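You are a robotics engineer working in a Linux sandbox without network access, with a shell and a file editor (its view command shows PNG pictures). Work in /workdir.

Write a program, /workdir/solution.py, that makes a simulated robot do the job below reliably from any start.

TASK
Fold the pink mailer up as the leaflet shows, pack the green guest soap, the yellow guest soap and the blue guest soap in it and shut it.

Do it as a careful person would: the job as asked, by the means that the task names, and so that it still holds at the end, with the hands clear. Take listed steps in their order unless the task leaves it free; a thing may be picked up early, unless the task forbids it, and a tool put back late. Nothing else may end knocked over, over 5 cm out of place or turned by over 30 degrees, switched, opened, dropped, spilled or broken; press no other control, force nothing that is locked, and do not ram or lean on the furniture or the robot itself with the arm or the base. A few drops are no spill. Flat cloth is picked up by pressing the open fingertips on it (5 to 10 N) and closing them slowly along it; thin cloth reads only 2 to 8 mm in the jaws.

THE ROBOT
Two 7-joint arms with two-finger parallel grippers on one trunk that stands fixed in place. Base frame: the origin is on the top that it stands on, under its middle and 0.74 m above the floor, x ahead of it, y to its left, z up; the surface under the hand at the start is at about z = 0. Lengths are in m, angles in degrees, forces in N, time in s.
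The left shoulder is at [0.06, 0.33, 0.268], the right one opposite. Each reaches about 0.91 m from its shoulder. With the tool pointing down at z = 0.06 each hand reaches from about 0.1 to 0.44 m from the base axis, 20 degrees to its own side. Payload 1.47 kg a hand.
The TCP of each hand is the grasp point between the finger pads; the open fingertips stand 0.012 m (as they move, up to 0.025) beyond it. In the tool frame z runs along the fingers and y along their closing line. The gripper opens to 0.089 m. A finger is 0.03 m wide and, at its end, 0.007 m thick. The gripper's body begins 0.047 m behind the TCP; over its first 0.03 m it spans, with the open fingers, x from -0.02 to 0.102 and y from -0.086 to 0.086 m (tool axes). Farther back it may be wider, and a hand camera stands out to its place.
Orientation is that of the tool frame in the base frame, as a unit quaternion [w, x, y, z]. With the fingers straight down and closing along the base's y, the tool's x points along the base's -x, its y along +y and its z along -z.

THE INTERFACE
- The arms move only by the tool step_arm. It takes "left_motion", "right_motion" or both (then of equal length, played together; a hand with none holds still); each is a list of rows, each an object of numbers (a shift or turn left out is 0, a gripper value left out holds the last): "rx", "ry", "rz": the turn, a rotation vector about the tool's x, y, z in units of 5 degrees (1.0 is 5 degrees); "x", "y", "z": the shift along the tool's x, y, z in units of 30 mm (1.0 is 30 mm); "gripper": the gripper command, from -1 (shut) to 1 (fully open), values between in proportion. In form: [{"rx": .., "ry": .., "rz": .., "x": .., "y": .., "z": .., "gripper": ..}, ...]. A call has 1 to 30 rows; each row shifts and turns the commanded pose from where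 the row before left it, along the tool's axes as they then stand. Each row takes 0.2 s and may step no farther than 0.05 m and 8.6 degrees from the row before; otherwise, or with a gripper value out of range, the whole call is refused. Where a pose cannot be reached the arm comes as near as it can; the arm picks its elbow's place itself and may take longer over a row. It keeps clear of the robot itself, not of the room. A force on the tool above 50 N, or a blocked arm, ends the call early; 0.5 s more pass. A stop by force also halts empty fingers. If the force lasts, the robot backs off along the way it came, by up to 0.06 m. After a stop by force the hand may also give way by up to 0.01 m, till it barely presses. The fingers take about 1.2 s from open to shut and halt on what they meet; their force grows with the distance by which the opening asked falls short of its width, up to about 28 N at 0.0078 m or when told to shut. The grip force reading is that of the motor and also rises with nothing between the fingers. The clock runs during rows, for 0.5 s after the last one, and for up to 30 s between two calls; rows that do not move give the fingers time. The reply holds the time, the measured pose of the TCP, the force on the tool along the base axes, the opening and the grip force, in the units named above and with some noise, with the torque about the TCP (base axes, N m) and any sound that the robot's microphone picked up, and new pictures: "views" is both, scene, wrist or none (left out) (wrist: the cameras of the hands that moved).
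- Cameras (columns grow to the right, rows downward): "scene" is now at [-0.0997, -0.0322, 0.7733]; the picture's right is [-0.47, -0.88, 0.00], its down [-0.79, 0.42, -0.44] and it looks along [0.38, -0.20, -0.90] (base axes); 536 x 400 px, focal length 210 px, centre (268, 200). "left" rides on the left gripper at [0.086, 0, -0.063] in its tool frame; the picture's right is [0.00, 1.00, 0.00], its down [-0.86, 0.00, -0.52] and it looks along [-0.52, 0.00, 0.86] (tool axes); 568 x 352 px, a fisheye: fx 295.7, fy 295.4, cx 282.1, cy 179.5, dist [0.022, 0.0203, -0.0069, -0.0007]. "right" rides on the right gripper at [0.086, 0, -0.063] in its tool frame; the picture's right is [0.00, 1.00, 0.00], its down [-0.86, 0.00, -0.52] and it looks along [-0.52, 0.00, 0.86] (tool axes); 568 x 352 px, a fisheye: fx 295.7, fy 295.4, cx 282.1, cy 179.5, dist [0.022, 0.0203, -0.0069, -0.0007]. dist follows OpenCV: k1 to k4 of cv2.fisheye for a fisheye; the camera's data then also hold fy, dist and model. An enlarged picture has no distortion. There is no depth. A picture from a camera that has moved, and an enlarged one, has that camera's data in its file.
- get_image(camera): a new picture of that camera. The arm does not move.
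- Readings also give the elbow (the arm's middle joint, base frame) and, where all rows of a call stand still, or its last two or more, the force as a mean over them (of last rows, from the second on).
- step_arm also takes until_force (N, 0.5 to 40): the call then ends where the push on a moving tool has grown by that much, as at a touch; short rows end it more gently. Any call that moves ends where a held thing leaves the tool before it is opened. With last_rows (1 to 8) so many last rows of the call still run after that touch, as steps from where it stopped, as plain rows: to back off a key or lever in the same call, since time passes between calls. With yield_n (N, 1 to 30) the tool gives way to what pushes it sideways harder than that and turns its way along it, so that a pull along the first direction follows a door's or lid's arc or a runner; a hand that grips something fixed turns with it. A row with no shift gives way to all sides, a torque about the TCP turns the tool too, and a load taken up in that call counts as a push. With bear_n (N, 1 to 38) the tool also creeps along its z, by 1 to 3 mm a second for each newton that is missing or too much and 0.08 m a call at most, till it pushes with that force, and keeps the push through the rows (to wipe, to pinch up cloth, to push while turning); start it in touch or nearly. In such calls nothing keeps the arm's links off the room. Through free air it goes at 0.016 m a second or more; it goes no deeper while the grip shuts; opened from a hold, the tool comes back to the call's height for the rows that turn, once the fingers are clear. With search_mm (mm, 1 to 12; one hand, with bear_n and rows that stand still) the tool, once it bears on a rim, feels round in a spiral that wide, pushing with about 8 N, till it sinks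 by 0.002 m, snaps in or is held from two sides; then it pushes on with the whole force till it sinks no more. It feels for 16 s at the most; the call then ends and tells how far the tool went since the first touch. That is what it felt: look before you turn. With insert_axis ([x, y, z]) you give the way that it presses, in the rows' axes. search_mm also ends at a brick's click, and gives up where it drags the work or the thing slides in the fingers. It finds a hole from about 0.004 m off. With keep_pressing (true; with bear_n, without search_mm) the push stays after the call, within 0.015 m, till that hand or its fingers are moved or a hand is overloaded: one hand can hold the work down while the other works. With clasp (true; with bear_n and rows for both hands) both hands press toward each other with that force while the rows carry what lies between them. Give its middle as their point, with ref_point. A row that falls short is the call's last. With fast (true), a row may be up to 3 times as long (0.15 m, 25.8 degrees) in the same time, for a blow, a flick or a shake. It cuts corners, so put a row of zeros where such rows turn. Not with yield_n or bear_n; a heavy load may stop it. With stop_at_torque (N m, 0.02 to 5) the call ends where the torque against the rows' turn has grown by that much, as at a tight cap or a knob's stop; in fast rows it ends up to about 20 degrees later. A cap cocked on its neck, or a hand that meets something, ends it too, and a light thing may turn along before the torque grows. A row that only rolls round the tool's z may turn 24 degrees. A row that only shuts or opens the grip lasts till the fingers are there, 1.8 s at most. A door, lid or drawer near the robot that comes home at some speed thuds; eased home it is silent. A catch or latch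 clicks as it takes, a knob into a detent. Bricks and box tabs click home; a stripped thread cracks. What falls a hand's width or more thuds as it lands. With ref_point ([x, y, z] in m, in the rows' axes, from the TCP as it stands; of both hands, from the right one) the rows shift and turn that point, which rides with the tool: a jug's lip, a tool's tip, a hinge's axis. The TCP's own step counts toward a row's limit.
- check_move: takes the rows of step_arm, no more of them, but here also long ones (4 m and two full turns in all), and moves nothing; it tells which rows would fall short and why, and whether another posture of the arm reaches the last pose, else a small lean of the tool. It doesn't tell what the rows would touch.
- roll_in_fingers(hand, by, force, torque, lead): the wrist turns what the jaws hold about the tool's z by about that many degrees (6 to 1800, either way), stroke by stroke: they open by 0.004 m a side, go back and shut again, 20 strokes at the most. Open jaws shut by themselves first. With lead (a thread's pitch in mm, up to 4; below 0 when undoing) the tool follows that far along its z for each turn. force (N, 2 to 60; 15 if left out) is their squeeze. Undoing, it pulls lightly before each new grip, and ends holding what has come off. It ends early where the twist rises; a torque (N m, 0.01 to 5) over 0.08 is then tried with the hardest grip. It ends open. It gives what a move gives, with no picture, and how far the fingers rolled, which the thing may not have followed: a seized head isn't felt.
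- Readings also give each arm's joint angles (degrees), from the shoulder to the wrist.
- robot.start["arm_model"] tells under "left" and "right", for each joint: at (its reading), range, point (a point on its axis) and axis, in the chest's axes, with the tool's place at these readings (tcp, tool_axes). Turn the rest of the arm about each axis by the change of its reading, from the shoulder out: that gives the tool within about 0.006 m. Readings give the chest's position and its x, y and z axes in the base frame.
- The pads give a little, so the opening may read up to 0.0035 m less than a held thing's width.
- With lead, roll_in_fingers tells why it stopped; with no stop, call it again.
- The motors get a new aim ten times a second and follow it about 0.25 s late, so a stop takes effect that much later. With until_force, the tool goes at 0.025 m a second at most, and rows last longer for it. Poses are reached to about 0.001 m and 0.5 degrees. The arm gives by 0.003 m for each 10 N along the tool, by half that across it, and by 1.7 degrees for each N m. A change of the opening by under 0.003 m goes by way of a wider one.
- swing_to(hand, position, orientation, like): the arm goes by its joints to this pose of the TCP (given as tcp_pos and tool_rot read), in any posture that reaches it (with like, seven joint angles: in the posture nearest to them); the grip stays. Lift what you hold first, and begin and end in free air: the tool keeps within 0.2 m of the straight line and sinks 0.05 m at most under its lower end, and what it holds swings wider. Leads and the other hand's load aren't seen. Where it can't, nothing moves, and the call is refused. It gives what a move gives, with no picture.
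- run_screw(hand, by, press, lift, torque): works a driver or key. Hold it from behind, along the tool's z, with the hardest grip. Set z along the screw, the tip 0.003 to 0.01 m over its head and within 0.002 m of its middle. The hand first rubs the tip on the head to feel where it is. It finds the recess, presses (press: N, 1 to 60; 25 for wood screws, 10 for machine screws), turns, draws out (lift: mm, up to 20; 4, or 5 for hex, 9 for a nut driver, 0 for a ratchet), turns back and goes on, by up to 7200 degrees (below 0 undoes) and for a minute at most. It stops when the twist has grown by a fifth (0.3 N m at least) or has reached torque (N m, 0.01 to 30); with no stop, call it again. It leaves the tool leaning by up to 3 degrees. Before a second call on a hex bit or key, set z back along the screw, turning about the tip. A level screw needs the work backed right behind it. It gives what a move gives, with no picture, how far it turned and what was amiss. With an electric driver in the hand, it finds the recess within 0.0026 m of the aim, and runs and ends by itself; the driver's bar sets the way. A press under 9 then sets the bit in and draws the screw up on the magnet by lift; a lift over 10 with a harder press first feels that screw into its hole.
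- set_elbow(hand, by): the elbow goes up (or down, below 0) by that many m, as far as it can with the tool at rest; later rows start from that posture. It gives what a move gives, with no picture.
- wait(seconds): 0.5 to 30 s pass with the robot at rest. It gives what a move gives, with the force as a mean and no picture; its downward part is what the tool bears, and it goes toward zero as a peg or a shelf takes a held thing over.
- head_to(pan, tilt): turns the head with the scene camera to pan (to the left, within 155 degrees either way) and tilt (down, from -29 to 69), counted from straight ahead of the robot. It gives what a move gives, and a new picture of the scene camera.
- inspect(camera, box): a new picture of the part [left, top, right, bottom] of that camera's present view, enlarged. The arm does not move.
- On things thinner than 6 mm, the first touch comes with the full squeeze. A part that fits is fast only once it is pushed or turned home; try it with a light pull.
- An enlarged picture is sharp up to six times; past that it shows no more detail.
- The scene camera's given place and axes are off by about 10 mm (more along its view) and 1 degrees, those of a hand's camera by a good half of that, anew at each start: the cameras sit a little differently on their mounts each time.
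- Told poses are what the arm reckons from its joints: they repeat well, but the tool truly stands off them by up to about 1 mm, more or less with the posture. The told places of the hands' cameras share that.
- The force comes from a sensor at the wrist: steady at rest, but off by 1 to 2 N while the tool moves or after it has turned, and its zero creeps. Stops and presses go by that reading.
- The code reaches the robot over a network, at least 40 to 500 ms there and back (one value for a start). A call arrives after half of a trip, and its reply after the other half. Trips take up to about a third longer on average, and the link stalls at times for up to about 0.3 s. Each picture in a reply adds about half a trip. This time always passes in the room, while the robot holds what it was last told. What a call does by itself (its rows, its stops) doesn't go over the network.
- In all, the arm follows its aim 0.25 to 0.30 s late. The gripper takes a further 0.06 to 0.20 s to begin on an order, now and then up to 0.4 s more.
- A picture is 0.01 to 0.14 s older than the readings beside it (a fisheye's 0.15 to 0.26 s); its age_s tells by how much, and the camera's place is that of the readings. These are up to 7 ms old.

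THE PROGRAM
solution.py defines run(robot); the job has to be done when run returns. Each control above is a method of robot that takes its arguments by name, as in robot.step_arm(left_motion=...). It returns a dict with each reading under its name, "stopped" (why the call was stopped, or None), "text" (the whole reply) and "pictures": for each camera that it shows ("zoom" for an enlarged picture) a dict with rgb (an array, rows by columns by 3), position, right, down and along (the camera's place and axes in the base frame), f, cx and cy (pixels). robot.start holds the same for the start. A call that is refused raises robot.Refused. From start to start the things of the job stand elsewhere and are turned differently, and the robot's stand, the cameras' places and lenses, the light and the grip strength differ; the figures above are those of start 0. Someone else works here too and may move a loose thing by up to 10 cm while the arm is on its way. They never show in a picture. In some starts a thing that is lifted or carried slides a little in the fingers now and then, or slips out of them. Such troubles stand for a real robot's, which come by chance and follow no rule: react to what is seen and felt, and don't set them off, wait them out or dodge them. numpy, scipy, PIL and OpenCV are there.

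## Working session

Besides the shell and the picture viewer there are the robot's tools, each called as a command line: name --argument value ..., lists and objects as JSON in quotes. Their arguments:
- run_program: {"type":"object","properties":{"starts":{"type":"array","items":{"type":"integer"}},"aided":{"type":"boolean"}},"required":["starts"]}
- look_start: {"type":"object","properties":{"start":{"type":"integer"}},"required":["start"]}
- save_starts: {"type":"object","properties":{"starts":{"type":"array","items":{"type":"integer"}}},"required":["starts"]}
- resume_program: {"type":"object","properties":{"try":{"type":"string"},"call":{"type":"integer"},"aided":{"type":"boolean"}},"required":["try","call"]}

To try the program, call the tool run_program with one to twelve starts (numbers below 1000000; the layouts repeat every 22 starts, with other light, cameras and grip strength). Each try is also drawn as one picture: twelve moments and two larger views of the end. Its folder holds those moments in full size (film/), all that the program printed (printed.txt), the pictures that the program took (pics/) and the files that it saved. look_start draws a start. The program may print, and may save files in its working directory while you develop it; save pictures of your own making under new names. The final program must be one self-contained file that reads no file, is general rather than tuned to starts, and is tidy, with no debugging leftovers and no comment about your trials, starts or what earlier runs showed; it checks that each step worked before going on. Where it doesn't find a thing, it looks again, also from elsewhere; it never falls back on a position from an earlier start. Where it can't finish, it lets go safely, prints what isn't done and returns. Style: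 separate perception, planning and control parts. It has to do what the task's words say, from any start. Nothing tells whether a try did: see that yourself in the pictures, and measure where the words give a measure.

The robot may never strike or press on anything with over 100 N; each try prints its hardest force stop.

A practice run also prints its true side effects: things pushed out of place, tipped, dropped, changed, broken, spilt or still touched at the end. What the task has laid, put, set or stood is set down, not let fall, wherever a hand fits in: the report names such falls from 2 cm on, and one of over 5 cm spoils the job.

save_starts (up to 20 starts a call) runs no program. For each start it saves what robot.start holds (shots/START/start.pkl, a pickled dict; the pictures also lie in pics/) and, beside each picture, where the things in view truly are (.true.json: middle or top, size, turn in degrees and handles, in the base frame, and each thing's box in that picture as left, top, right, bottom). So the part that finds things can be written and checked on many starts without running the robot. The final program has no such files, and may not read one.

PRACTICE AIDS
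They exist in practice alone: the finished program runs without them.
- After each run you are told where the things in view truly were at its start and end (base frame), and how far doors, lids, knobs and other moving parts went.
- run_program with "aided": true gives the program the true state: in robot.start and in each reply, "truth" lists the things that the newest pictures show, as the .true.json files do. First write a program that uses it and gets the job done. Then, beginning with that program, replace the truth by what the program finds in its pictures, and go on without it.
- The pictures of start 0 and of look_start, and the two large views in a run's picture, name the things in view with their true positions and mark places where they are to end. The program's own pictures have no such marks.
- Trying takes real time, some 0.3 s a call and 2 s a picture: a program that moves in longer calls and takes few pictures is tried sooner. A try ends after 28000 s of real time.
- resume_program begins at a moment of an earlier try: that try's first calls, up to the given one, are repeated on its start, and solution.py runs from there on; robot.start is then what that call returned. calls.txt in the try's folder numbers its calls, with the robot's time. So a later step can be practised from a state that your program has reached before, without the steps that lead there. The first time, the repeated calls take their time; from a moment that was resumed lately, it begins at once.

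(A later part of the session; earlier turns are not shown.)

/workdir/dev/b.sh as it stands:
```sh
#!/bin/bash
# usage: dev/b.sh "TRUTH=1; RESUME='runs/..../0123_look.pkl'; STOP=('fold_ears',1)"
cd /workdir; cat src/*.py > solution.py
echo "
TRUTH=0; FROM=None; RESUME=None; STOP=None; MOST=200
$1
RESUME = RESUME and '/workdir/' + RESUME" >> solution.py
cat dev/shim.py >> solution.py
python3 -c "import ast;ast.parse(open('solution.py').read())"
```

View /tmp/a.png

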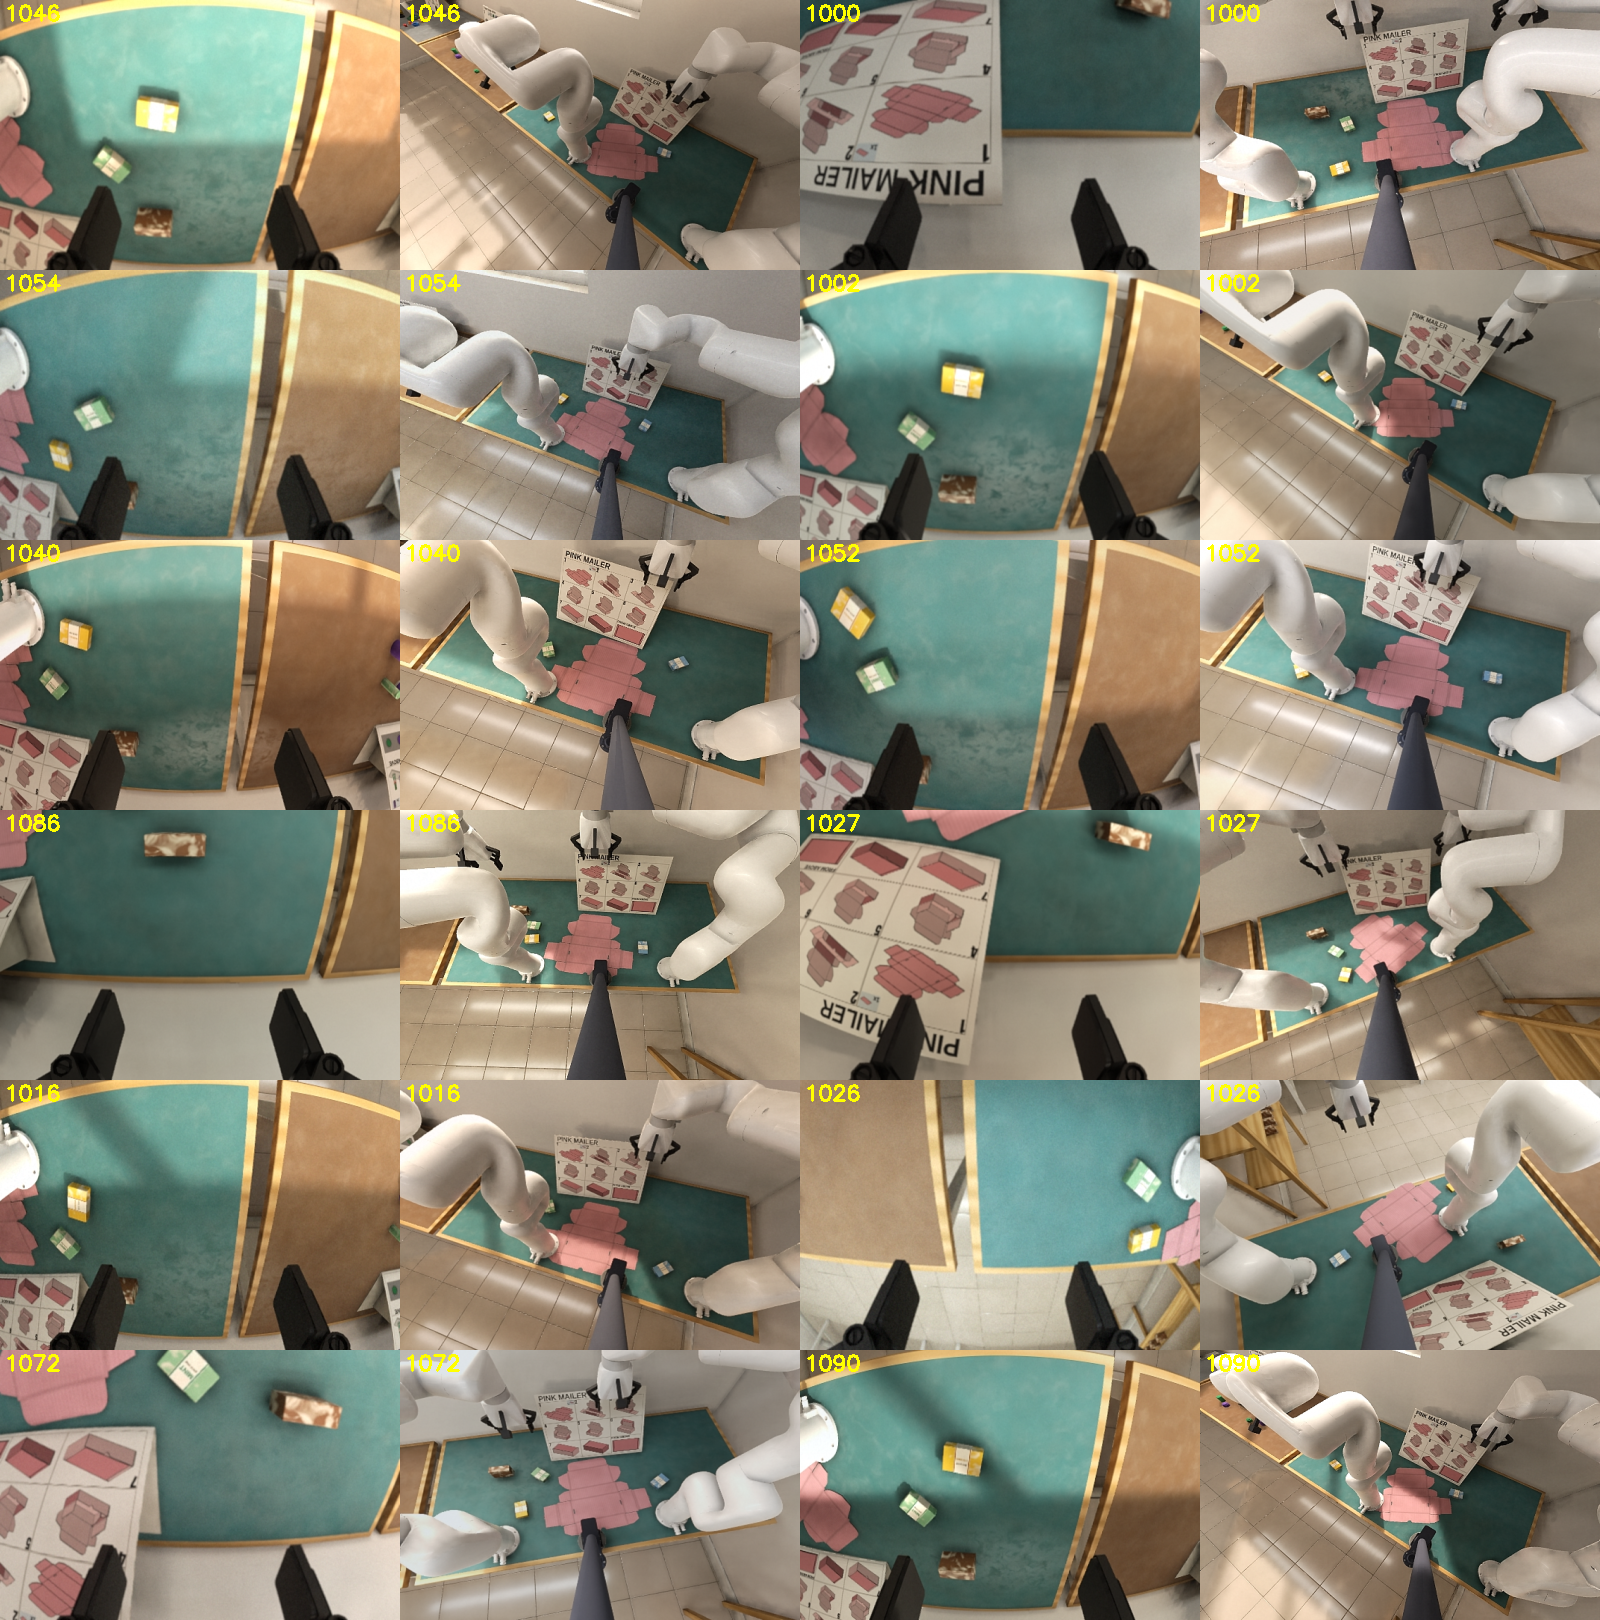

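```bash
cd /workdir && for r in $(ls runs | sed 's/_.*//' | sort -un | tail -22); do n=$(ls -d runs/${r}_* | wc -l); k=$(ls runs/${r}_*/*_look.pkl 2>/dev/null | wc -l); c=$(ls runs/${r}_*/*_confirm_soap.pkl 2>/dev/null | wc -l); t=$(cat runs/${r}_*/log.txt 2>/dev/null | grep -c '^TRUE'); echo $r starts=$n looks=$k near=$c true=$t; done; cat dev/pv.py | head -60; df -h . | tail -1; free -g | head -2
```

```text
086 starts=1 looks=0 near=0 true=0
087 starts=3 looks=75 near=13 true=75
088 starts=8 looks=144 near=11 true=144
089 starts=4 looks=4 near=0 true=4
090 starts=1 looks=0 near=0 true=0
091 starts=1 looks=1 near=0 true=1
092 starts=1 looks=0 near=0 true=0
093 starts=4 looks=0 near=0 true=0
094 starts=1 looks=0 near=0 true=0
095 starts=12 looks=12 near=0 true=12
096 starts=10 looks=268 near=20 true=268
097 starts=12 looks=376 near=44 true=376
098 starts=12 looks=367 near=47 true=367
099 starts=1 looks=2 near=0 true=10
100 starts=1 looks=1 near=0 true=18
101 starts=1 looks=1 near=0 true=2
102 starts=1 looks=2 near=0 true=9
103 starts=1 looks=1 near=0 true=9
104 starts=1 looks=3 near=0 true=3
105 starts=1 looks=3 near=0 true=10
106 starts=12 looks=0 near=0 true=0
107 starts=10 looks=0 near=0 true=0
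import pickle,time,glob,sys
for f in sorted(glob.glob('/workdir/src/[abc]*.py')): exec(compile(open(f).read(),f,'exec'))
np.set_printoptions(suppress=True,linewidth=200,precision=2)
def draw(v,rgb,M,k=2,reach=3):
    im=cv2.resize(rgb[:,:,::-1],None,fx=k,fy=k,interpolation=cv2.INTER_CUBIC); F=M.panel_frames()
    for n in PANELS: cv2.polylines(im,[np.int32(((v.pixels(PANELS[n][3]@F[n][0][:,:2].T+F[n][1])+.5)*k-.5)*16)],True,(255,255,0),1,cv2.LINE_AA,4)
    c=Contour(v,M,reach)
    for p,m in zip(c.found,c.misses(F)): cv2.circle(im,tuple(np.int32((p+.5)*k-.5).tolist()),2,(0,255,0) if abs(m)<1 else (0,0,255),-1)
    return im
def survey(n):
    D=pickle.load(open(f'/workdir/runs/063_start{n}/survey.pkl','rb')); T={t['name']:t for d in D for t in d[3]}
    V=[View(c,p) for t,c,p,_ in D]
    for v,d in zip(V,D): v.rgb=d[2]['rgb']; v.tag=d[0]
    E,M=calibrate([v for v in V if v.camera!='scene' or v.tag=='zoom'],Mailer(*np.array(T['pink mailer']['centre'][:2])*1000+5,T['pink mailer']['yaw']))
    for v in V: v.correct(E[v.camera])
    return V,M,T
def load(path):
    import os
    D=pickle.load(open(path,'rb')); st=D['state']; sv=pickle.load(open(os.path.dirname(path)+'/survey.pkl','rb'))
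    tb=Table.__new__(Table); tb.__dict__=sv['table']; S=Scene(tb,Mailer(*st['mailer'])); S.soaps={c:Frame(*v) for c,v in st['soaps'].items()}
    P=Planner({'arm_model':st['arm_model'],'chest position':[0,0,.268]}); P.lay_out(S); return D,S,P
def load_sc(n,p=''):
    d,m,so=pickle.load(open(f'/tmp/sc{p}{n}.pkl','rb')); tb=Table.__new__(Table); tb.__dict__=d; S=Scene(tb,Mailer(*m)); S.soaps={c:Frame(*v) for c,v in so.items()}
    P=Planner(pickle.load(open(f'/workdir/shots/{n}/start.pkl','rb'))); P.lay_out(S); return S,P
def pic(p): p=dict(p); p['rgb']=cv2.imdecode(np.frombuffer(p['png'],np.uint8),1); return p
BOX={**{k:90 for k in PANELS if k!='bottom'},'lid':8,'tuck':0,('wing',1):0,('wing',-1):0}
def plan_map(S,extra=(),paths=()):
    tb=S.table; im=np.zeros(tb.SHAPE+(3,),np.uint8); im[tb.inset>0]=(60,110,60); im[tb.to_thing<0]=(200,200,200)
    im=cv2.resize(im,None,fx=2,fy=2,interpolation=0); px=lambda p:np.int32((np.asarray(p)[...,:2]-tb.CORNER)/2)[...,::-1].copy()
    for p,r in zip(POSTS,(51,66,66)): cv2.circle(im,tuple(px(p).tolist()),r//2,(30,30,30),-1)
    for i,M in enumerate([S.mailer,*extra]):
        for n,(a,o) in M.panel_frames().items(): cv2.polylines(im,[px(PANELS[n][3]@a[:,:2].T+o)],True,(180,120,255) if i==0 else (255,255-40*i%255,0),1)
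    for c,f in S.soaps.items(): cv2.fillPoly(im,[px(f.placed(np.array([(35,22.),(35,-22),(-35,-22),(-35,22)])))],{'g':(0,255,0),'y':(0,255,255),'b':(255,100,0)}[c[0]])
    for p in paths: cv2.polylines(im,[px(p)],False,(0,0,255),2)
    return im[::-1,::-1][:,100:900]
def terms(P,side,j):
    arm=P.arms[side]; points,axes,_=[x[0] for x in arm.forward(j[None])]; e,w=points[3],points[4]
    L=np.array([points[2],e+50*axes[3],e-50*axes[3],*np.linspace(e,w,5)[1:-1],w+30*axes[5],w-30*axes[5],points[6]])[:,:2]
    ends=np.minimum(j-arm.limits[:,0],arm.limits[:,1]-j)
    return {'wall':min((L-P.low).min(),(P.high-L).min())-50,'mast':np.linalg.norm(L,axis=1).min()-65,'cross':(165-side*L[:,1]).min(),'j%d'%(ends.argmin()+1):4*(ends.min()-1),'fold':4*(180-j[3]-.25*max(j[2]-15,0)-.06*max(j[4],0))+.01,'dead':4*(np.hypot(j[1],abs(j[2])-90)-15)}
def why(P,side,path,sws=(-20,-10,0,10,20,30,40,50,60)):
    arm=P.arms[side]; a=P.way_in(side,path[0]); n0=len(sampled(a+path[:1],45,15)); n1=len(sampled(a+path,45,15)); poses=sampled(a+path+P.way_in(side,path[-1])[::-1],45,15)
    for sw in sws:
        j=arm.postures(poses[0],np.array([sw]))[0]; W={}
        for i,p in enumerate(poses):
            j,ok=arm.follow(j,p); T=terms(P,side,j[0])
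            if not ok[0]: W['lost']=(-99,i,p,j[0]); break
            for k,v in T.items():
                if v<W.get(k,(12,))[0]: W[k]=(v,i,p,j[0])
        o=sorted(W.items(),key=lambda x:x[1][0])
        print('     sw',sw,' '.join('%s %.0f@%s'%(k,v[0],'in' if v[1]<n0-1 else 'out' if v[1]>=n1 else '%d/%d'%(v[1]-n0+1,n1-n0)) for k,v in o),*([o[0][1][2].round().astype(int).tolist(),o[0][1][3].round().astype(int).tolist()] if o else []))
def key_name(k): return 'pink mailer ' + ({'front': 'front wall', 'back': 'back wall', 'lid': 'lid', 'tuck': 'tuck flap', 'bottom': 'x'}[k] if isinstance(k, str) else NAME[k[1]] + ' ' + {'outer': 'outer wall', 'top': 'wall top', 'inner': 'inner wall', 'wing': 'lid wing'}.get(k[0], k[0]))
_s=open('/workdir/dev/shim.py').read(); exec(_s[_s.index('def ab(k)'):_s.index('class Dbg')])
def replay(path,before=None):
    import os
    D=pickle.load(open(path,'rb')); st=D['state']; sv=pickle.load(open(os.path.dirname(path)+'/survey.pkl','rb'))
    tb=Table.__new__(Table); tb.__dict__=sv['table']; S=Scene(tb,before or Mailer(*D['before'][0])); S.soaps={c:Frame(*v) for c,v in D['before'][1].items()}
    if D['kind']=='look' and len(D['pics'])==3: D['pics']=D['pics'][1:]+D['pics'][:1]*2
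    pics=list(D['pics'])
    def call(name,camera,**k): c,p=pics.pop(0); return {'pictures':{'zoom' if name=='inspect' else c:pic(p)}}
/dev/vda        252G  8.6G   73G  11% /
               total        used        free      shared  buff/cache   available
Mem:               3           0           3           0           0           3
```

```bash
cd /workdir && dev/b.sh "MOST=50
def main(J):
    J.step('finding the mailer', lambda: J.scene, J.survey)
    T = truth_soaps(J.hands.robot.T)
    def peek(colour):
        S = J.scene; S.soaps.update(T); S.table.mark_things(T.values())
        g = next(J.planner.grasps(colour, T[colour], (0, 2), (15,)), None) or next(J.planner.grasps(colour, T[colour], range(4), LEANS), None)
        if not g: return
        J.reach(g.side, [g.pose(T[colour], 60, g.open), g.pose(T[colour], 0, g.open)])
        J.eyes.confirm_soap(NAME[g.side], colour)
    for c in ('yellow', 'green'):
        if c in T and abs(T[c].xy[1]) > 200 and T[c].xy[0] < 300:
            succeeds(peek, c); succeeds(J.withdraw, LOOKOUT)
"
```

```text
(no output)
```

run_program --starts '[1046,1002,1000,1052,1016,1090,1026,62]' --aided true

```text
start 1046: the program ran to its end; ended at 103 s after 49 calls; force stops 0; side effects: none; picture: runs/113_start1046/film.png
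truly, at the start (base frame, m): pink mailer middle [0.155, 0.151, 0.002], turned -59.0 degrees; green guest soap middle [0.233, 0.556, 0.01], turned -136.0 degrees; pink mailer inside top [0.159, 0.153, 0.003], turned -59.0 degrees; yellow guest soap middle [0.13, 0.664, 0.01], turned 79.0 degrees; blue guest soap middle [0.348, -0.021, 0.01], turned -76.0 degrees; mailer leaflet middle [0.511, 0.195, 0.133], turned -91.0 degrees; pink mailer right lid wing middle [0.346, 0.138, 0.002], turned to 0.0 degrees (shut 90.0, open 0.0); pink mailer right back ear middle [0.284, 0.087, 0.002], turned to 0.0 degrees (shut 90.0, open 0.0); pink mailer tuck flap middle [0.349, 0.27, 0.002], turned to -0.0 degrees (shut 90.0, open 0.0); pink mailer right inner wall middle [0.254, -0.01, 0.002], turned to 0.0 degrees (shut 90.0, open 0.0); pink mailer lid middle [0.287, 0.232, 0.002], turned to -0.0 degrees (shut 90.0, open 0.0); pink mailer right wall top middle [0.239, 0.015, 0.002], turned to 0.0 degrees (shut 90.0, open 0.0); pink mailer right outer wall middle [0.223, 0.04, 0.002], turned to -0.0 degrees (shut 90.0, open 0.0); pink mailer back wall middle [0.222, 0.192, 0.002], turned to -0.0 degrees (shut 90.0, open 0.0); coffee soap bar middle [0.378, 0.63, 0.029], turned -92.0 degrees; pink mailer right front ear middle [0.154, 0.007, 0.002], turned to -0.0 degrees (shut 90.0, open 0.0)
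truly, at the end (base frame, m): pink mailer middle [0.155, 0.151, 0.002], turned -59.0 degrees; green guest soap middle [0.233, 0.556, 0.01], turned -136.0 degrees; pink mailer inside top [0.159, 0.153, 0.003], turned -59.0 degrees; yellow guest soap middle [0.13, 0.664, 0.01], turned 79.0 degrees; blue guest soap middle [0.348, -0.021, 0.01], turned -76.0 degrees; mailer leaflet middle [0.511, 0.195, 0.133], turned -91.0 degrees; pink mailer lid middle [0.287, 0.232, 0.002], turned to -0.0 degrees (shut 90.0, open 0.0); pink mailer tuck flap middle [0.349, 0.27, 0.002], turned to -0.0 degrees (shut 90.0, open 0.0); pink mailer back wall middle [0.222, 0.192, 0.002], turned to -0.0 degrees (shut 90.0, open 0.0); pink mailer left lid wing middle [0.23, 0.327, 0.002], turned to 0.0 degrees (shut 90.0, open 0.0); pink mailer right lid wing middle [0.346, 0.138, 0.002], turned to 0.0 degrees (shut 90.0, open 0.0); pink mailer left back ear middle [0.157, 0.296, 0.002], turned to 0.0 degrees (shut 90.0, open 0.0); pink mailer right back ear middle [0.284, 0.087, 0.002], turned to 0.0 degrees (shut 90.0, open 0.0); pink mailer left outer wall middle [0.087, 0.262, 0.002], turned to -0.0 degrees (shut 90.0, open 0.0); pink mailer right outer wall middle [0.223, 0.04, 0.002], turned to -0.0 degrees (shut 90.0, open 0.0); pink mailer left wall top middle [0.072, 0.288, 0.002], turned to -0.0 degrees (shut 90.0, open 0.0)
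truly, parts that move: pink mailer right lid wing turns from 90 (shut) to 0 (open) degrees: 0 at the start, 0 to 0 on the way, 0 at the end; pink mailer right back ear turns from 90 (shut) to 0 (open) degrees: 0 at the start, 0 to 0 on the way, 0 at the end; pink mailer tuck flap turns from 90 (shut) to 0 (open) degrees: -0 at the start, -0 to -0 on the way, -0 at the end; pink mailer right inner wall turns from 90 (shut) to 0 (open) degrees: 0 at the start, 0 to 0 on the way, 0 at the end; pink mailer lid turns from 90 (shut) to 0 (open) degrees: -0 at the start, -0 to -0 on the way, -0 at the end; pink mailer right wall top turns from 90 (shut) to 0 (open) degrees: 0 at the start, 0 to 0 on the way, 0 at the end; pink mailer right outer wall turns from 90 (shut) to 0 (open) degrees: -0 at the start, -0 to -0 on the way, -0 at the end; pink mailer back wall turns from 90 (shut) to 0 (open) degrees: -0 at the start, -0 to -0 on the way, -0 at the end
peek: the yellow soap is no longer where it was
The mailer is folded, packed and shut.

start 1002: the program ran to its end; ended at 103 s after 48 calls; force stops 0; side effects: none; picture: runs/113_start1002/film.png
truly, at the start (base frame, m): pink mailer middle [0.155, 0.151, 0.002], turned -59.0 degrees; green guest soap middle [0.233, 0.556, 0.01], turned -136.0 degrees; pink mailer inside top [0.159, 0.153, 0.003], turned -59.0 degrees; yellow guest soap middle [0.13, 0.664, 0.01], turned 79.0 degrees; blue guest soap middle [0.348, -0.021, 0.01], turned -76.0 degrees; mailer leaflet middle [0.511, 0.195, 0.133], turned -91.0 degrees; pink mailer right lid wing middle [0.346, 0.138, 0.002], turned to 0.0 degrees (shut 90.0, open 0.0); pink mailer right back ear middle [0.284, 0.087, 0.002], turned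 to 0.0 degrees (shut 90.0, open 0.0); pink mailer right inner wall middle [0.254, -0.01, 0.002], turned to 0.0 degrees (shut 90.0, open 0.0); pink mailer right wall top middle [0.239, 0.015, 0.002], turned to 0.0 degrees (shut 90.0, open 0.0); coffee soap bar middle [0.378, 0.63, 0.029], turned -92.0 degrees; pink mailer right outer wall middle [0.223, 0.04, 0.002], turned to -0.0 degrees (shut 90.0, open 0.0); pink mailer lid middle [0.287, 0.232, 0.002], turned to -0.0 degrees (shut 90.0, open 0.0); pink mailer tuck flap middle [0.349, 0.27, 0.002], turned to -0.0 degrees (shut 90.0, open 0.0); pink mailer back wall middle [0.222, 0.192, 0.002], turned to -0.0 degrees (shut 90.0, open 0.0)
truly, at the end (base frame, m): pink mailer middle [0.155, 0.151, 0.002], turned -59.0 degrees; green guest soap middle [0.233, 0.556, 0.01], turned -136.0 degrees; pink mailer inside top [0.159, 0.153, 0.003], turned -59.0 degrees; yellow guest soap middle [0.13, 0.664, 0.01], turned 79.0 degrees; blue guest soap middle [0.348, -0.021, 0.01], turned -76.0 degrees; mailer leaflet middle [0.511, 0.195, 0.133], turned -91.0 degrees; pink mailer lid middle [0.287, 0.232, 0.002], turned to -0.0 degrees (shut 90.0, open 0.0); pink mailer tuck flap middle [0.349, 0.27, 0.002], turned to -0.0 degrees (shut 90.0, open 0.0); pink mailer back wall middle [0.222, 0.192, 0.002], turned to -0.0 degrees (shut 90.0, open 0.0); pink mailer left lid wing middle [0.23, 0.327, 0.002], turned to 0.0 degrees (shut 90.0, open 0.0); pink mailer right lid wing middle [0.346, 0.138, 0.002], turned to 0.0 degrees (shut 90.0, open 0.0); pink mailer left back ear middle [0.157, 0.296, 0.002], turned to 0.0 degrees (shut 90.0, open 0.0); pink mailer right back ear middle [0.284, 0.087, 0.002], turned to 0.0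 degrees (shut 90.0, open 0.0); pink mailer left outer wall middle [0.087, 0.262, 0.002], turned to -0.0 degrees (shut 90.0, open 0.0); pink mailer right outer wall middle [0.223, 0.04, 0.002], turned to -0.0 degrees (shut 90.0, open 0.0); pink mailer left wall top middle [0.072, 0.288, 0.002], turned to -0.0 degrees (shut 90.0, open 0.0)
truly, parts that move: pink mailer right lid wing turns from 90 (shut) to 0 (open) degrees: 0 at the start, 0 to 0 on the way, 0 at the end; pink mailer right back ear turns from 90 (shut) to 0 (open) degrees: 0 at the start, 0 to 0 on the way, 0 at the end; pink mailer right inner wall turns from 90 (shut) to 0 (open) degrees: 0 at the start, 0 to 0 on the way, 0 at the end; pink mailer right wall top turns from 90 (shut) to 0 (open) degrees: 0 at the start, 0 to 0 on the way, 0 at the end; pink mailer right outer wall turns from 90 (shut) to 0 (open) degrees: -0 at the start, -0 to -0 on the way, -0 at the end; pink mailer lid turns from 90 (shut) to 0 (open) degrees: -0 at the start, -0 to -0 on the way, -0 at the end; pink mailer tuck flap turns from 90 (shut) to 0 (open) degrees: -0 at the start, -0 to -0 on the way, -0 at the end; pink mailer back wall turns from 90 (shut) to 0 (open) degrees: -0 at the start, -0 to -0 on the way, -0 at the end
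The mailer is folded, packed and shut.

start 1000: the program ran to its end; ended at 50 s after 30 calls; force stops 0; side effects: none; picture: runs/113_start1000/film.png
truly, at the start (base frame, m): pink mailer middle [0.134, -0.137, 0.002], turned -95.0 degrees; green guest soap middle [0.299, 0.117, 0.01], turned -168.0 degrees; pink mailer inside top [0.138, -0.137, 0.003], turned -95.0 degrees; yellow guest soap middle [0.096, 0.17, 0.01], turned -83.0 degrees; blue guest soap middle [0.257, -0.416, 0.01], turned -81.0 degrees; mailer leaflet middle [0.491, -0.228, 0.133], turned -89.0 degrees; pink mailer tuck flap middle [0.361, -0.156, 0.002], turned to -0.0 degrees (shut 90.0, open 0.0); pink mailer left lid wing middle [0.299, -0.04, 0.002], turned to 0.0 degrees (shut 90.0, open 0.0); coffee soap bar middle [0.378, 0.23, 0.029], turned -92.0 degrees; pink mailer lid middle [0.288, -0.15, 0.002], turned to -0.0 degrees (shut 90.0, open 0.0); pink mailer left back ear middle [0.221, -0.022, 0.002], turned to 0.0 degrees (shut 90.0, open 0.0); pink mailer right lid wing middle [0.279, -0.261, 0.002], turned to 0.0 degrees (shut 90.0, open 0.0); pink mailer back wall middle [0.212, -0.144, 0.002], turned to -0.0 degrees (shut 90.0, open 0.0)
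truly, at the end (base frame, m): pink mailer middle [0.134, -0.137, 0.002], turned -95.0 degrees; green guest soap middle [0.299, 0.117, 0.01], turned -168.0 degrees; pink mailer inside top [0.138, -0.137, 0.003], turned -95.0 degrees; yellow guest soap middle [0.096, 0.17, 0.01], turned -83.0 degrees; blue guest soap middle [0.257, -0.416, 0.01], turned -81.0 degrees; mailer leaflet middle [0.491, -0.228, 0.133], turned -89.0 degrees; coffee soap bar middle [0.378, 0.23, 0.029], turned -92.0 degrees; pink mailer right lid wing middle [0.279, -0.261, 0.002], turned to 0.0 degrees (shut 90.0, open 0.0); pink mailer lid middle [0.288, -0.15, 0.002], turned to -0.0 degrees (shut 90.0, open 0.0); pink mailer right back ear middle [0.2, -0.265, 0.002], turned to 0.0 degrees (shut 90.0, open 0.0); pink mailer tuck flap middle [0.361, -0.156, 0.002], turned to -0.0 degrees (shut 90.0, open 0.0); pink mailer back wall middle [0.212, -0.144, 0.002], turned to -0.0 degrees (shut 90.0, open 0.0); pink mailer right outer wall middle [0.123, -0.266, 0.002], turned to -0.0 degrees (shut 90.0, open 0.0); pink mailer right wall top middle [0.121, -0.296, 0.002], turned to 0.0 degrees (shut 90.0, open 0.0); pink mailer right inner wall middle [0.118, -0.325, 0.002], turned to 0.0 degrees (shut 90.0, open 0.0); pink mailer left lid wing middle [0.299, -0.04, 0.002], turned to 0.0 degrees (shut 90.0, open 0.0)
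truly, parts that move: pink mailer tuck flap turns from 90 (shut) to 0 (open) degrees: -0 at the start, -0 to -0 on the way, -0 at the end; pink mailer left lid wing turns from 90 (shut) to 0 (open) degrees: 0 at the start, 0 to 0 on the way, 0 at the end; pink mailer lid turns from 90 (shut) to 0 (open) degrees: -0 at the start, -0 to -0 on the way, -0 at the end; pink mailer left back ear turns from 90 (shut) to 0 (open) degrees: 0 at the start, 0 to 0 on the way, 0 at the end; pink mailer right lid wing turns from 90 (shut) to 0 (open) degrees: 0 at the start, 0 to 0 on the way, 0 at the end; pink mailer back wall turns from 90 (shut) to 0 (open) degrees: -0 at the start, -0 to -0 on the way, -0 at the end; pink mailer right back ear turns from 90 (shut) to 0 (open) degrees: 0 at the start, 0 to 0 on the way, 0 at the end; pink mailer right wall top turns from 90 (shut) to 0 (open) degrees: 0 at the start, 0 to 0 on the way, 0 at the end
The mailer is folded, packed and shut.

start 1052: the program ran to its end; ended at 100 s after 49 calls; force stops 0; side effects: none; picture: runs/113_start1052/film.png
truly, at the start (base frame, m): pink mailer middle [0.125, 0.064, 0.002], turned -83.0 degrees; green guest soap middle [0.159, 0.512, 0.01], turned -73.0 degrees; pink mailer inside top [0.129, 0.065, 0.003], turned -83.0 degrees; yellow guest soap middle [0.05, 0.492, 0.01], turned -137.0 degrees; blue guest soap middle [0.275, -0.238, 0.01], turned -85.0 degrees; mailer leaflet middle [0.493, 0.171, 0.133], turned -97.0 degrees; pink mailer tuck flap middle [0.35, 0.091, 0.002], turned to -0.0 degrees (shut 90.0, open 0.0); pink mailer lid middle [0.278, 0.082, 0.002], turned to 0.0 degrees (shut 90.0, open 0.0); pink mailer right lid wing middle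 [0.292, -0.028, 0.002], turned to 0.0 degrees (shut 90.0, open 0.0); pink mailer left lid wing middle [0.266, 0.193, 0.002], turned to 0.0 degrees (shut 90.0, open 0.0); pink mailer back wall middle [0.202, 0.073, 0.002], turned to 0.0 degrees (shut 90.0, open 0.0); pink mailer right back ear middle [0.215, -0.048, 0.002], turned to 0.0 degrees (shut 90.0, open 0.0); pink mailer left back ear middle [0.187, 0.194, 0.002], turned to 0.0 degrees (shut 90.0, open 0.0); coffee soap bar middle [0.378, 0.53, 0.029], turned -92.0 degrees; pink mailer right outer wall middle [0.14, -0.065, 0.002], turned to -0.0 degrees (shut 90.0, open 0.0); pink mailer left outer wall middle [0.11, 0.193, 0.002], turned to -0.0 degrees (shut 90.0, open 0.0)
truly, at the end (base frame, m): pink mailer middle [0.125, 0.064, 0.002], turned -83.0 degrees; green guest soap middle [0.159, 0.512, 0.01], turned -73.0 degrees; pink mailer inside top [0.129, 0.065, 0.003], turned -83.0 degrees; yellow guest soap middle [0.05, 0.492, 0.01], turned -137.0 degrees; blue guest soap middle [0.275, -0.238, 0.01], turned -85.0 degrees; mailer leaflet middle [0.493, 0.171, 0.133], turned -97.0 degrees; pink mailer left lid wing middle [0.266, 0.193, 0.002], turned to 0.0 degrees (shut 90.0, open 0.0); pink mailer left back ear middle [0.187, 0.194, 0.002], turned to 0.0 degrees (shut 90.0, open 0.0); pink mailer tuck flap middle [0.35, 0.091, 0.002], turned to -0.0 degrees (shut 90.0, open 0.0); pink mailer lid middle [0.278, 0.082, 0.002], turned to 0.0 degrees (shut 90.0, open 0.0); pink mailer left wall top middle [0.106, 0.223, 0.002], turned to -0.0 degrees (shut 90.0, open 0.0); pink mailer right inner wall middle [0.147, -0.123, 0.002], turned to -0.0 degrees (shut 90.0, open 0.0); pink mailer back wall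 middle [0.202, 0.073, 0.002], turned to 0.0 degrees (shut 90.0, open 0.0); pink mailer left outer wall middle [0.11, 0.193, 0.002], turned to -0.0 degrees (shut 90.0, open 0.0); pink mailer left inner wall middle [0.103, 0.252, 0.002], turned to -0.0 degrees (shut 90.0, open 0.0); pink mailer right back ear middle [0.215, -0.048, 0.002], turned to 0.0 degrees (shut 90.0, open 0.0)
truly, parts that move: pink mailer tuck flap turns from 90 (shut) to 0 (open) degrees: -0 at the start, -0 to -0 on the way, -0 at the end; pink mailer lid turns from 90 (shut) to 0 (open) degrees: 0 at the start, 0 to 0 on the way, 0 at the end; pink mailer right lid wing turns from 90 (shut) to 0 (open) degrees: 0 at the start, 0 to 0 on the way, 0 at the end; pink mailer left lid wing turns from 90 (shut) to 0 (open) degrees: 0 at the start, 0 to 0 on the way, 0 at the end; pink mailer back wall turns from 90 (shut) to 0 (open) degrees: 0 at the start, 0 to 0 on the way, 0 at the end; pink mailer right back ear turns from 90 (shut) to 0 (open) degrees: 0 at the start, 0 to 0 on the way, 0 at the end; pink mailer left back ear turns from 90 (shut) to 0 (open) degrees: 0 at the start, 0 to 0 on the way, 0 at the end; pink mailer right outer wall turns from 90 (shut) to 0 (open) degrees: -0 at the start, -0 to -0 on the way, -0 at the end
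The mailer is folded, packed and shut.

start 1016: the program ran to its end; ended at 82 s after 49 calls; force stops 0; side effects: none; picture: runs/113_start1016/film.png
truly, at the start (base frame, m): pink mailer middle [0.107, 0.146, 0.002], turned -87.0 degrees; green guest soap middle [0.26, 0.403, 0.01], turned -145.0 degrees; pink mailer inside top [0.111, 0.146, 0.003], turned -87.0 degrees; yellow guest soap middle [0.159, 0.479, 0.01], turned 163.0 degrees; blue guest soap middle [0.11, -0.174, 0.01], turned -45.0 degrees; mailer leaflet middle [0.484, 0.214, 0.133], turned -82.0 degrees; pink mailer tuck flap middle [0.334, 0.159, 0.002], turned to -0.0 degrees (shut 90.0, open 0.0); pink mailer right lid wing middle [0.268, 0.044, 0.002], turned to 0.0 degrees (shut 90.0, open 0.0); pink mailer lid middle [0.261, 0.155, 0.002], turned to -0.0 degrees (shut 90.0, open 0.0); pink mailer right back ear middle [0.19, 0.028, 0.002], turned to 0.0 degrees (shut 90.0, open 0.0); pink mailer back wall middle [0.185, 0.151, 0.002], turned to -0.0 degrees (shut 90.0, open 0.0); pink mailer left lid wing middle [0.255, 0.266, 0.002], turned to 0.0 degrees (shut 90.0, open 0.0); pink mailer right wall top middle [0.116, -0.013, 0.002], turned to 0.0 degrees (shut 90.0, open 0.0)
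truly, at the end (base frame, m): pink mailer middle [0.107, 0.146, 0.002], turned -87.0 degrees; green guest soap middle [0.26, 0.403, 0.01], turned -145.0 degrees; pink mailer inside top [0.111, 0.146, 0.003], turned -87.0 degrees; yellow guest soap middle [0.159, 0.479, 0.01], turned 163.0 degrees; blue guest soap middle [0.11, -0.174, 0.01], turned -45.0 degrees; mailer leaflet middle [0.484, 0.214, 0.133], turned -82.0 degrees; pink mailer left lid wing middle [0.255, 0.266, 0.002], turned to 0.0 degrees (shut 90.0, open 0.0); pink mailer tuck flap middle [0.334, 0.159, 0.002], turned to -0.0 degrees (shut 90.0, open 0.0); pink mailer lid middle [0.261, 0.155, 0.002], turned to -0.0 degrees (shut 90.0, open 0.0); pink mailer left back ear middle [0.176, 0.273, 0.002], turned to 0.0 degrees (shut 90.0, open 0.0); pink mailer back wall middle [0.185, 0.151, 0.002], turned to -0.0 degrees (shut 90.0, open 0.0); pink mailer right lid wing middle [0.268, 0.044, 0.002], turned to 0.0 degrees (shut 90.0, open 0.0); pink mailer left outer wall middle [0.1, 0.276, 0.002], turned to -0.0 degrees (shut 90.0, open 0.0); pink mailer left wall top middle [0.098, 0.306, 0.002], turned to -0.0 degrees (shut 90.0, open 0.0); pink mailer left inner wall middle [0.096, 0.335, 0.002], turned to 0.0 degrees (shut 90.0, open 0.0); pink mailer right back ear middle [0.19, 0.028, 0.002], turned to 0.0 degrees (shut 90.0, open 0.0)
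truly, parts that move: pink mailer tuck flap turns from 90 (shut) to 0 (open) degrees: -0 at the start, -0 to -0 on the way, -0 at the end; pink mailer right lid wing turns from 90 (shut) to 0 (open) degrees: 0 at the start, 0 to 0 on the way, 0 at the end; pink mailer lid turns from 90 (shut) to 0 (open) degrees: -0 at the start, -0 to -0 on the way, -0 at the end; pink mailer right back ear turns from 90 (shut) to 0 (open) degrees: 0 at the start, 0 to 0 on the way, 0 at the end; pink mailer back wall turns from 90 (shut) to 0 (open) degrees: -0 at the start, -0 to -0 on the way, -0 at the end; pink mailer left lid wing turns from 90 (shut) to 0 (open) degrees: 0 at the start, 0 to 0 on the way, 0 at the end; pink mailer right wall top turns from 90 (shut) to 0 (open) degrees: 0 at the start, 0 to 0 on the way, 0 at the end; pink mailer left back ear turns from 90 (shut) to 0 (open) degrees: 0 at the start, 0 to 0 on the way, 0 at the end
The mailer is folded, packed and shut.

start 1090: the program ran to its end; ended at 92 s after 51 calls; force stops 0; side effects: none; picture: runs/113_start1090/film.png
truly, at the start (base frame, m): pink mailer middle [0.155, 0.151, 0.002], turned -59.0 degrees; green guest soap middle [0.233, 0.556, 0.01], turned -136.0 degrees; pink mailer inside top [0.159, 0.153, 0.003], turned -59.0 degrees; yellow guest soap middle [0.13, 0.664, 0.01], turned 79.0 degrees; blue guest soap middle [0.348, -0.021, 0.01], turned -76.0 degrees; mailer leaflet middle [0.511, 0.195, 0.133], turned -91.0 degrees; pink mailer right lid wing middle [0.346, 0.138, 0.002], turned to 0.0 degrees (shut 90.0, open 0.0); pink mailer right back ear middle [0.284, 0.087, 0.002], turned to 0.0 degrees (shut 90.0, open 0.0); pink mailer right inner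 wall middle [0.254, -0.01, 0.002], turned to 0.0 degrees (shut 90.0, open 0.0); pink mailer right wall top middle [0.239, 0.015, 0.002], turned to 0.0 degrees (shut 90.0, open 0.0); pink mailer right outer wall middle [0.223, 0.04, 0.002], turned to -0.0 degrees (shut 90.0, open 0.0); pink mailer tuck flap middle [0.349, 0.27, 0.002], turned to -0.0 degrees (shut 90.0, open 0.0); pink mailer lid middle [0.287, 0.232, 0.002], turned to -0.0 degrees (shut 90.0, open 0.0); coffee soap bar middle [0.378, 0.63, 0.029], turned -92.0 degrees; pink mailer back wall middle [0.222, 0.192, 0.002], turned to -0.0 degrees (shut 90.0, open 0.0); pink mailer right front ear middle [0.154, 0.007, 0.002], turned to -0.0 degrees (shut 90.0, open 0.0)
truly, at the end (base frame, m): pink mailer middle [0.155, 0.151, 0.002], turned -59.0 degrees; green guest soap middle [0.233, 0.556, 0.01], turned -136.0 degrees; pink mailer inside top [0.159, 0.153, 0.003], turned -59.0 degrees; yellow guest soap middle [0.13, 0.664, 0.01], turned 79.0 degrees; blue guest soap middle [0.348, -0.021, 0.01], turned -76.0 degrees; mailer leaflet middle [0.511, 0.195, 0.133], turned -91.0 degrees; pink mailer lid middle [0.287, 0.232, 0.002], turned to -0.0 degrees (shut 90.0, open 0.0); pink mailer tuck flap middle [0.349, 0.27, 0.002], turned to -0.0 degrees (shut 90.0, open 0.0); pink mailer back wall middle [0.222, 0.192, 0.002], turned to -0.0 degrees (shut 90.0, open 0.0); pink mailer left lid wing middle [0.23, 0.327, 0.002], turned to 0.0 degrees (shut 90.0, open 0.0); pink mailer right lid wing middle [0.346, 0.138, 0.002], turned to 0.0 degrees (shut 90.0, open 0.0); pink mailer left back ear middle [0.157, 0.296, 0.002], turned to 0.0 degrees (shut 90.0, open 0.0); pink mailer right back ear middle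 [0.284, 0.087, 0.002], turned to 0.0 degrees (shut 90.0, open 0.0); pink mailer left outer wall middle [0.087, 0.262, 0.002], turned to -0.0 degrees (shut 90.0, open 0.0); pink mailer right outer wall middle [0.223, 0.04, 0.002], turned to -0.0 degrees (shut 90.0, open 0.0); pink mailer left wall top middle [0.072, 0.288, 0.002], turned to -0.0 degrees (shut 90.0, open 0.0)
truly, parts that move: pink mailer right lid wing turns from 90 (shut) to 0 (open) degrees: 0 at the start, 0 to 0 on the way, 0 at the end; pink mailer right back ear turns from 90 (shut) to 0 (open) degrees: 0 at the start, 0 to 0 on the way, 0 at the end; pink mailer right inner wall turns from 90 (shut) to 0 (open) degrees: 0 at the start, 0 to 0 on the way, 0 at the end; pink mailer right wall top turns from 90 (shut) to 0 (open) degrees: 0 at the start, 0 to 0 on the way, 0 at the end; pink mailer right outer wall turns from 90 (shut) to 0 (open) degrees: -0 at the start, -0 to -0 on the way, -0 at the end; pink mailer tuck flap turns from 90 (shut) to 0 (open) degrees: -0 at the start, -0 to -0 on the way, -0 at the end; pink mailer lid turns from 90 (shut) to 0 (open) degrees: -0 at the start, -0 to -0 on the way, -0 at the end; pink mailer back wall turns from 90 (shut) to 0 (open) degrees: -0 at the start, -0 to -0 on the way, -0 at the end
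The mailer is folded, packed and shut.

start 1026: the program ran to its end; ended at 93 s after 51 calls; force stops 0; side effects: none; picture: runs/113_start1026/film.png
truly, at the start (base frame, m): pink mailer middle [0.178, -0.127, 0.002], turned 109.0 degrees; green guest soap middle [0.093, -0.469, 0.01], turned 63.0 degrees; pink mailer inside top [0.175, -0.129, 0.003], turned 109.0 degrees; yellow guest soap middle [0.212, -0.416, 0.01], turned -77.0 degrees; blue guest soap middle [0.058, 0.168, 0.01], turned 107.0 degrees; pink mailer front wall middle [0.252, -0.103, 0.002], turned to 0.0 degrees (shut 90.0, open 0.0); pink mailer left front ear middle [0.29, -0.219, 0.002], turned to -0.0 degrees (shut 90.0, open 0.0); coffee soap bar middle [-0.128, -0.48, 0.029], turned 88.0 degrees; pink mailer right front ear middle [0.212, 0.013, 0.002], turned to -0.0 degrees (shut 90.0, open 0.0); pink mailer left outer wall middle [0.22, -0.251, 0.002], turned to -0.0 degrees (shut 90.0, open 0.0); pink mailer left wall top middle [0.23, -0.279, 0.002], turned to -0.0 degrees (shut 90.0, open 0.0); pink mailer left inner wall middle [0.239, -0.306, 0.002], turned to 0.0 degrees (shut 90.0, open 0.0); pink mailer right outer wall middle [0.137, -0.004, 0.002], turned to -0.0 degrees (shut 90.0, open 0.0); pink mailer right wall top middle [0.127, 0.024, 0.002], turned to 0.0 degrees (shut 90.0, open 0.0)
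truly, at the end (base frame, m): pink mailer middle [0.178, -0.127, 0.002], turned 109.0 degrees; green guest soap middle [0.093, -0.469, 0.01], turned 63.0 degrees; pink mailer inside top [0.175, -0.129, 0.003], turned 109.0 degrees; yellow guest soap middle [0.212, -0.416, 0.01], turned -77.0 degrees; blue guest soap middle [0.058, 0.168, 0.01], turned 107.0 degrees; pink mailer left front ear middle [0.29, -0.219, 0.002], turned to -0.0 degrees (shut 90.0, open 0.0); pink mailer left wall top middle [0.23, -0.279, 0.002], turned to -0.0 degrees (shut 90.0, open 0.0); pink mailer left outer wall middle [0.22, -0.251, 0.002], turned to -0.0 degrees (shut 90.0, open 0.0); pink mailer left inner wall middle [0.239, -0.306, 0.002], turned to 0.0 degrees (shut 90.0, open 0.0); pink mailer front wall middle [0.252, -0.103, 0.002], turned to 0.0 degrees (shut 90.0, open 0.0); pink mailer left back ear middle [0.145, -0.268, 0.002], turned to 0.0 degrees (shut 90.0, open 0.0); pink mailer back wall middle [0.104, -0.152, 0.002], turned to -0.0 degrees (shut 90.0, open 0.0); pink mailer left lid wing middle [0.067, -0.282, 0.002], turned to 0.0 degrees (shut 90.0, open 0.0); pink mailer right front ear middle [0.212, 0.013, 0.002], turned to -0.0 degrees (shut 90.0, open 0.0); pink mailer right inner wall middle [0.118, 0.052, 0.002], turned to 0.0 degrees (shut 90.0, open 0.0); pink mailer lid middle [0.032, -0.177, 0.002], turned to -0.0 degrees (shut 90.0, open 0.0)
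truly, parts that move: pink mailer front wall turns from 90 (shut) to 0 (open) degrees: 0 at the start, 0 to 0 on the way, 0 at the end; pink mailer left front ear turns from 90 (shut) to 0 (open) degrees: -0 at the start, -0 to -0 on the way, -0 at the end; pink mailer right front ear turns from 90 (shut) to 0 (open) degrees: -0 at the start, -0 to -0 on the way, -0 at the end; pink mailer left outer wall turns from 90 (shut) to 0 (open) degrees: -0 at the start, -0 to -0 on the way, -0 at the end; pink mailer left wall top turns from 90 (shut) to 0 (open) degrees: -0 at the start, -0 to -0 on the way, -0 at the end; pink mailer left inner wall turns from 90 (shut) to 0 (open) degrees: 0 at the start, 0 to 0 on the way, 0 at the end; pink mailer right outer wall turns from 90 (shut) to 0 (open) degrees: -0 at the start, -0 to -0 on the way, -0 at the end; pink mailer right wall top turns from 90 (shut) to 0 (open) degrees: 0 at the start, 0 to 0 on the way, 0 at the end
The mailer is folded, packed and shut.

start 62: the program ran to its end; ended at 99 s after 52 calls; force stops 0; side effects: none; picture: runs/113_start62/film.png
truly, at the start (base frame, m): pink mailer middle [0.125, 0.064, 0.002], turned -83.0 degrees; green guest soap middle [0.159, 0.512, 0.01], turned -73.0 degrees; pink mailer inside top [0.129, 0.065, 0.003], turned -83.0 degrees; yellow guest soap middle [0.05, 0.492, 0.01], turned -137.0 degrees; blue guest soap middle [0.275, -0.238, 0.01], turned -85.0 degrees; mailer leaflet middle [0.493, 0.171, 0.133], turned -97.0 degrees; pink mailer tuck flap middle [0.35, 0.091, 0.002], turned to -0.0 degrees (shut 90.0, open 0.0); pink mailer right lid wing middle [0.292, -0.028, 0.002], turned to 0.0 degrees (shut 90.0, open 0.0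); pink mailer lid middle [0.278, 0.082, 0.002], turned to 0.0 degrees (shut 90.0, open 0.0); pink mailer left lid wing middle [0.266, 0.193, 0.002], turned to 0.0 degrees (shut 90.0, open 0.0); pink mailer back wall middle [0.202, 0.073, 0.002], turned to 0.0 degrees (shut 90.0, open 0.0); pink mailer right back ear middle [0.215, -0.048, 0.002], turned to 0.0 degrees (shut 90.0, open 0.0); pink mailer left back ear middle [0.187, 0.194, 0.002], turned to 0.0 degrees (shut 90.0, open 0.0); pink mailer right outer wall middle [0.14, -0.065, 0.002], turned to -0.0 degrees (shut 90.0, open 0.0); pink mailer right wall top middle [0.143, -0.095, 0.002], turned to -0.0 degrees (shut 90.0, open 0.0); pink mailer right inner wall middle [0.147, -0.123, 0.002], turned to -0.0 degrees (shut 90.0, open 0.0)
truly, at the end (base frame, m): pink mailer middle [0.125, 0.064, 0.002], turned -83.0 degrees; green guest soap middle [0.159, 0.512, 0.01], turned -73.0 degrees; pink mailer inside top [0.129, 0.065, 0.003], turned -83.0 degrees; yellow guest soap middle [0.05, 0.492, 0.01], turned -137.0 degrees; blue guest soap middle [0.275, -0.238, 0.01], turned -85.0 degrees; mailer leaflet middle [0.493, 0.171, 0.133], turned -97.0 degrees; pink mailer left lid wing middle [0.266, 0.193, 0.002], turned to 0.0 degrees (shut 90.0, open 0.0); pink mailer left back ear middle [0.187, 0.194, 0.002], turned to 0.0 degrees (shut 90.0, open 0.0); pink mailer tuck flap middle [0.35, 0.091, 0.002], turned to -0.0 degrees (shut 90.0, open 0.0); pink mailer lid middle [0.278, 0.082, 0.002], turned to 0.0 degrees (shut 90.0, open 0.0); pink mailer left wall top middle [0.106, 0.223, 0.002], turned to -0.0 degrees (shut 90.0, open 0.0); pink mailer right inner wall middle [0.147, -0.123, 0.002],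 turned to -0.0 degrees (shut 90.0, open 0.0); pink mailer back wall middle [0.202, 0.073, 0.002], turned to 0.0 degrees (shut 90.0, open 0.0); pink mailer left outer wall middle [0.11, 0.193, 0.002], turned to -0.0 degrees (shut 90.0, open 0.0); pink mailer left inner wall middle [0.103, 0.252, 0.002], turned to -0.0 degrees (shut 90.0, open 0.0); pink mailer right back ear middle [0.215, -0.048, 0.002], turned to 0.0 degrees (shut 90.0, open 0.0)
truly, parts that move: pink mailer tuck flap turns from 90 (shut) to 0 (open) degrees: -0 at the start, -0 to -0 on the way, -0 at the end; pink mailer right lid wing turns from 90 (shut) to 0 (open) degrees: 0 at the start, 0 to 0 on the way, 0 at the end; pink mailer lid turns from 90 (shut) to 0 (open) degrees: 0 at the start, 0 to 0 on the way, 0 at the end; pink mailer left lid wing turns from 90 (shut) to 0 (open) degrees: 0 at the start, 0 to 0 on the way, 0 at the end; pink mailer back wall turns from 90 (shut) to 0 (open) degrees: 0 at the start, 0 to 0 on the way, 0 at the end; pink mailer right back ear turns from 90 (shut) to 0 (open) degrees: 0 at the start, 0 to 0 on the way, 0 at the end; pink mailer left back ear turns from 90 (shut) to 0 (open) degrees: 0 at the start, 0 to 0 on the way, 0 at the end; pink mailer right outer wall turns from 90 (shut) to 0 (open) degrees: -0 at the start, -0 to -0 on the way, -0 at the end
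The mailer is folded, packed and shut.
```

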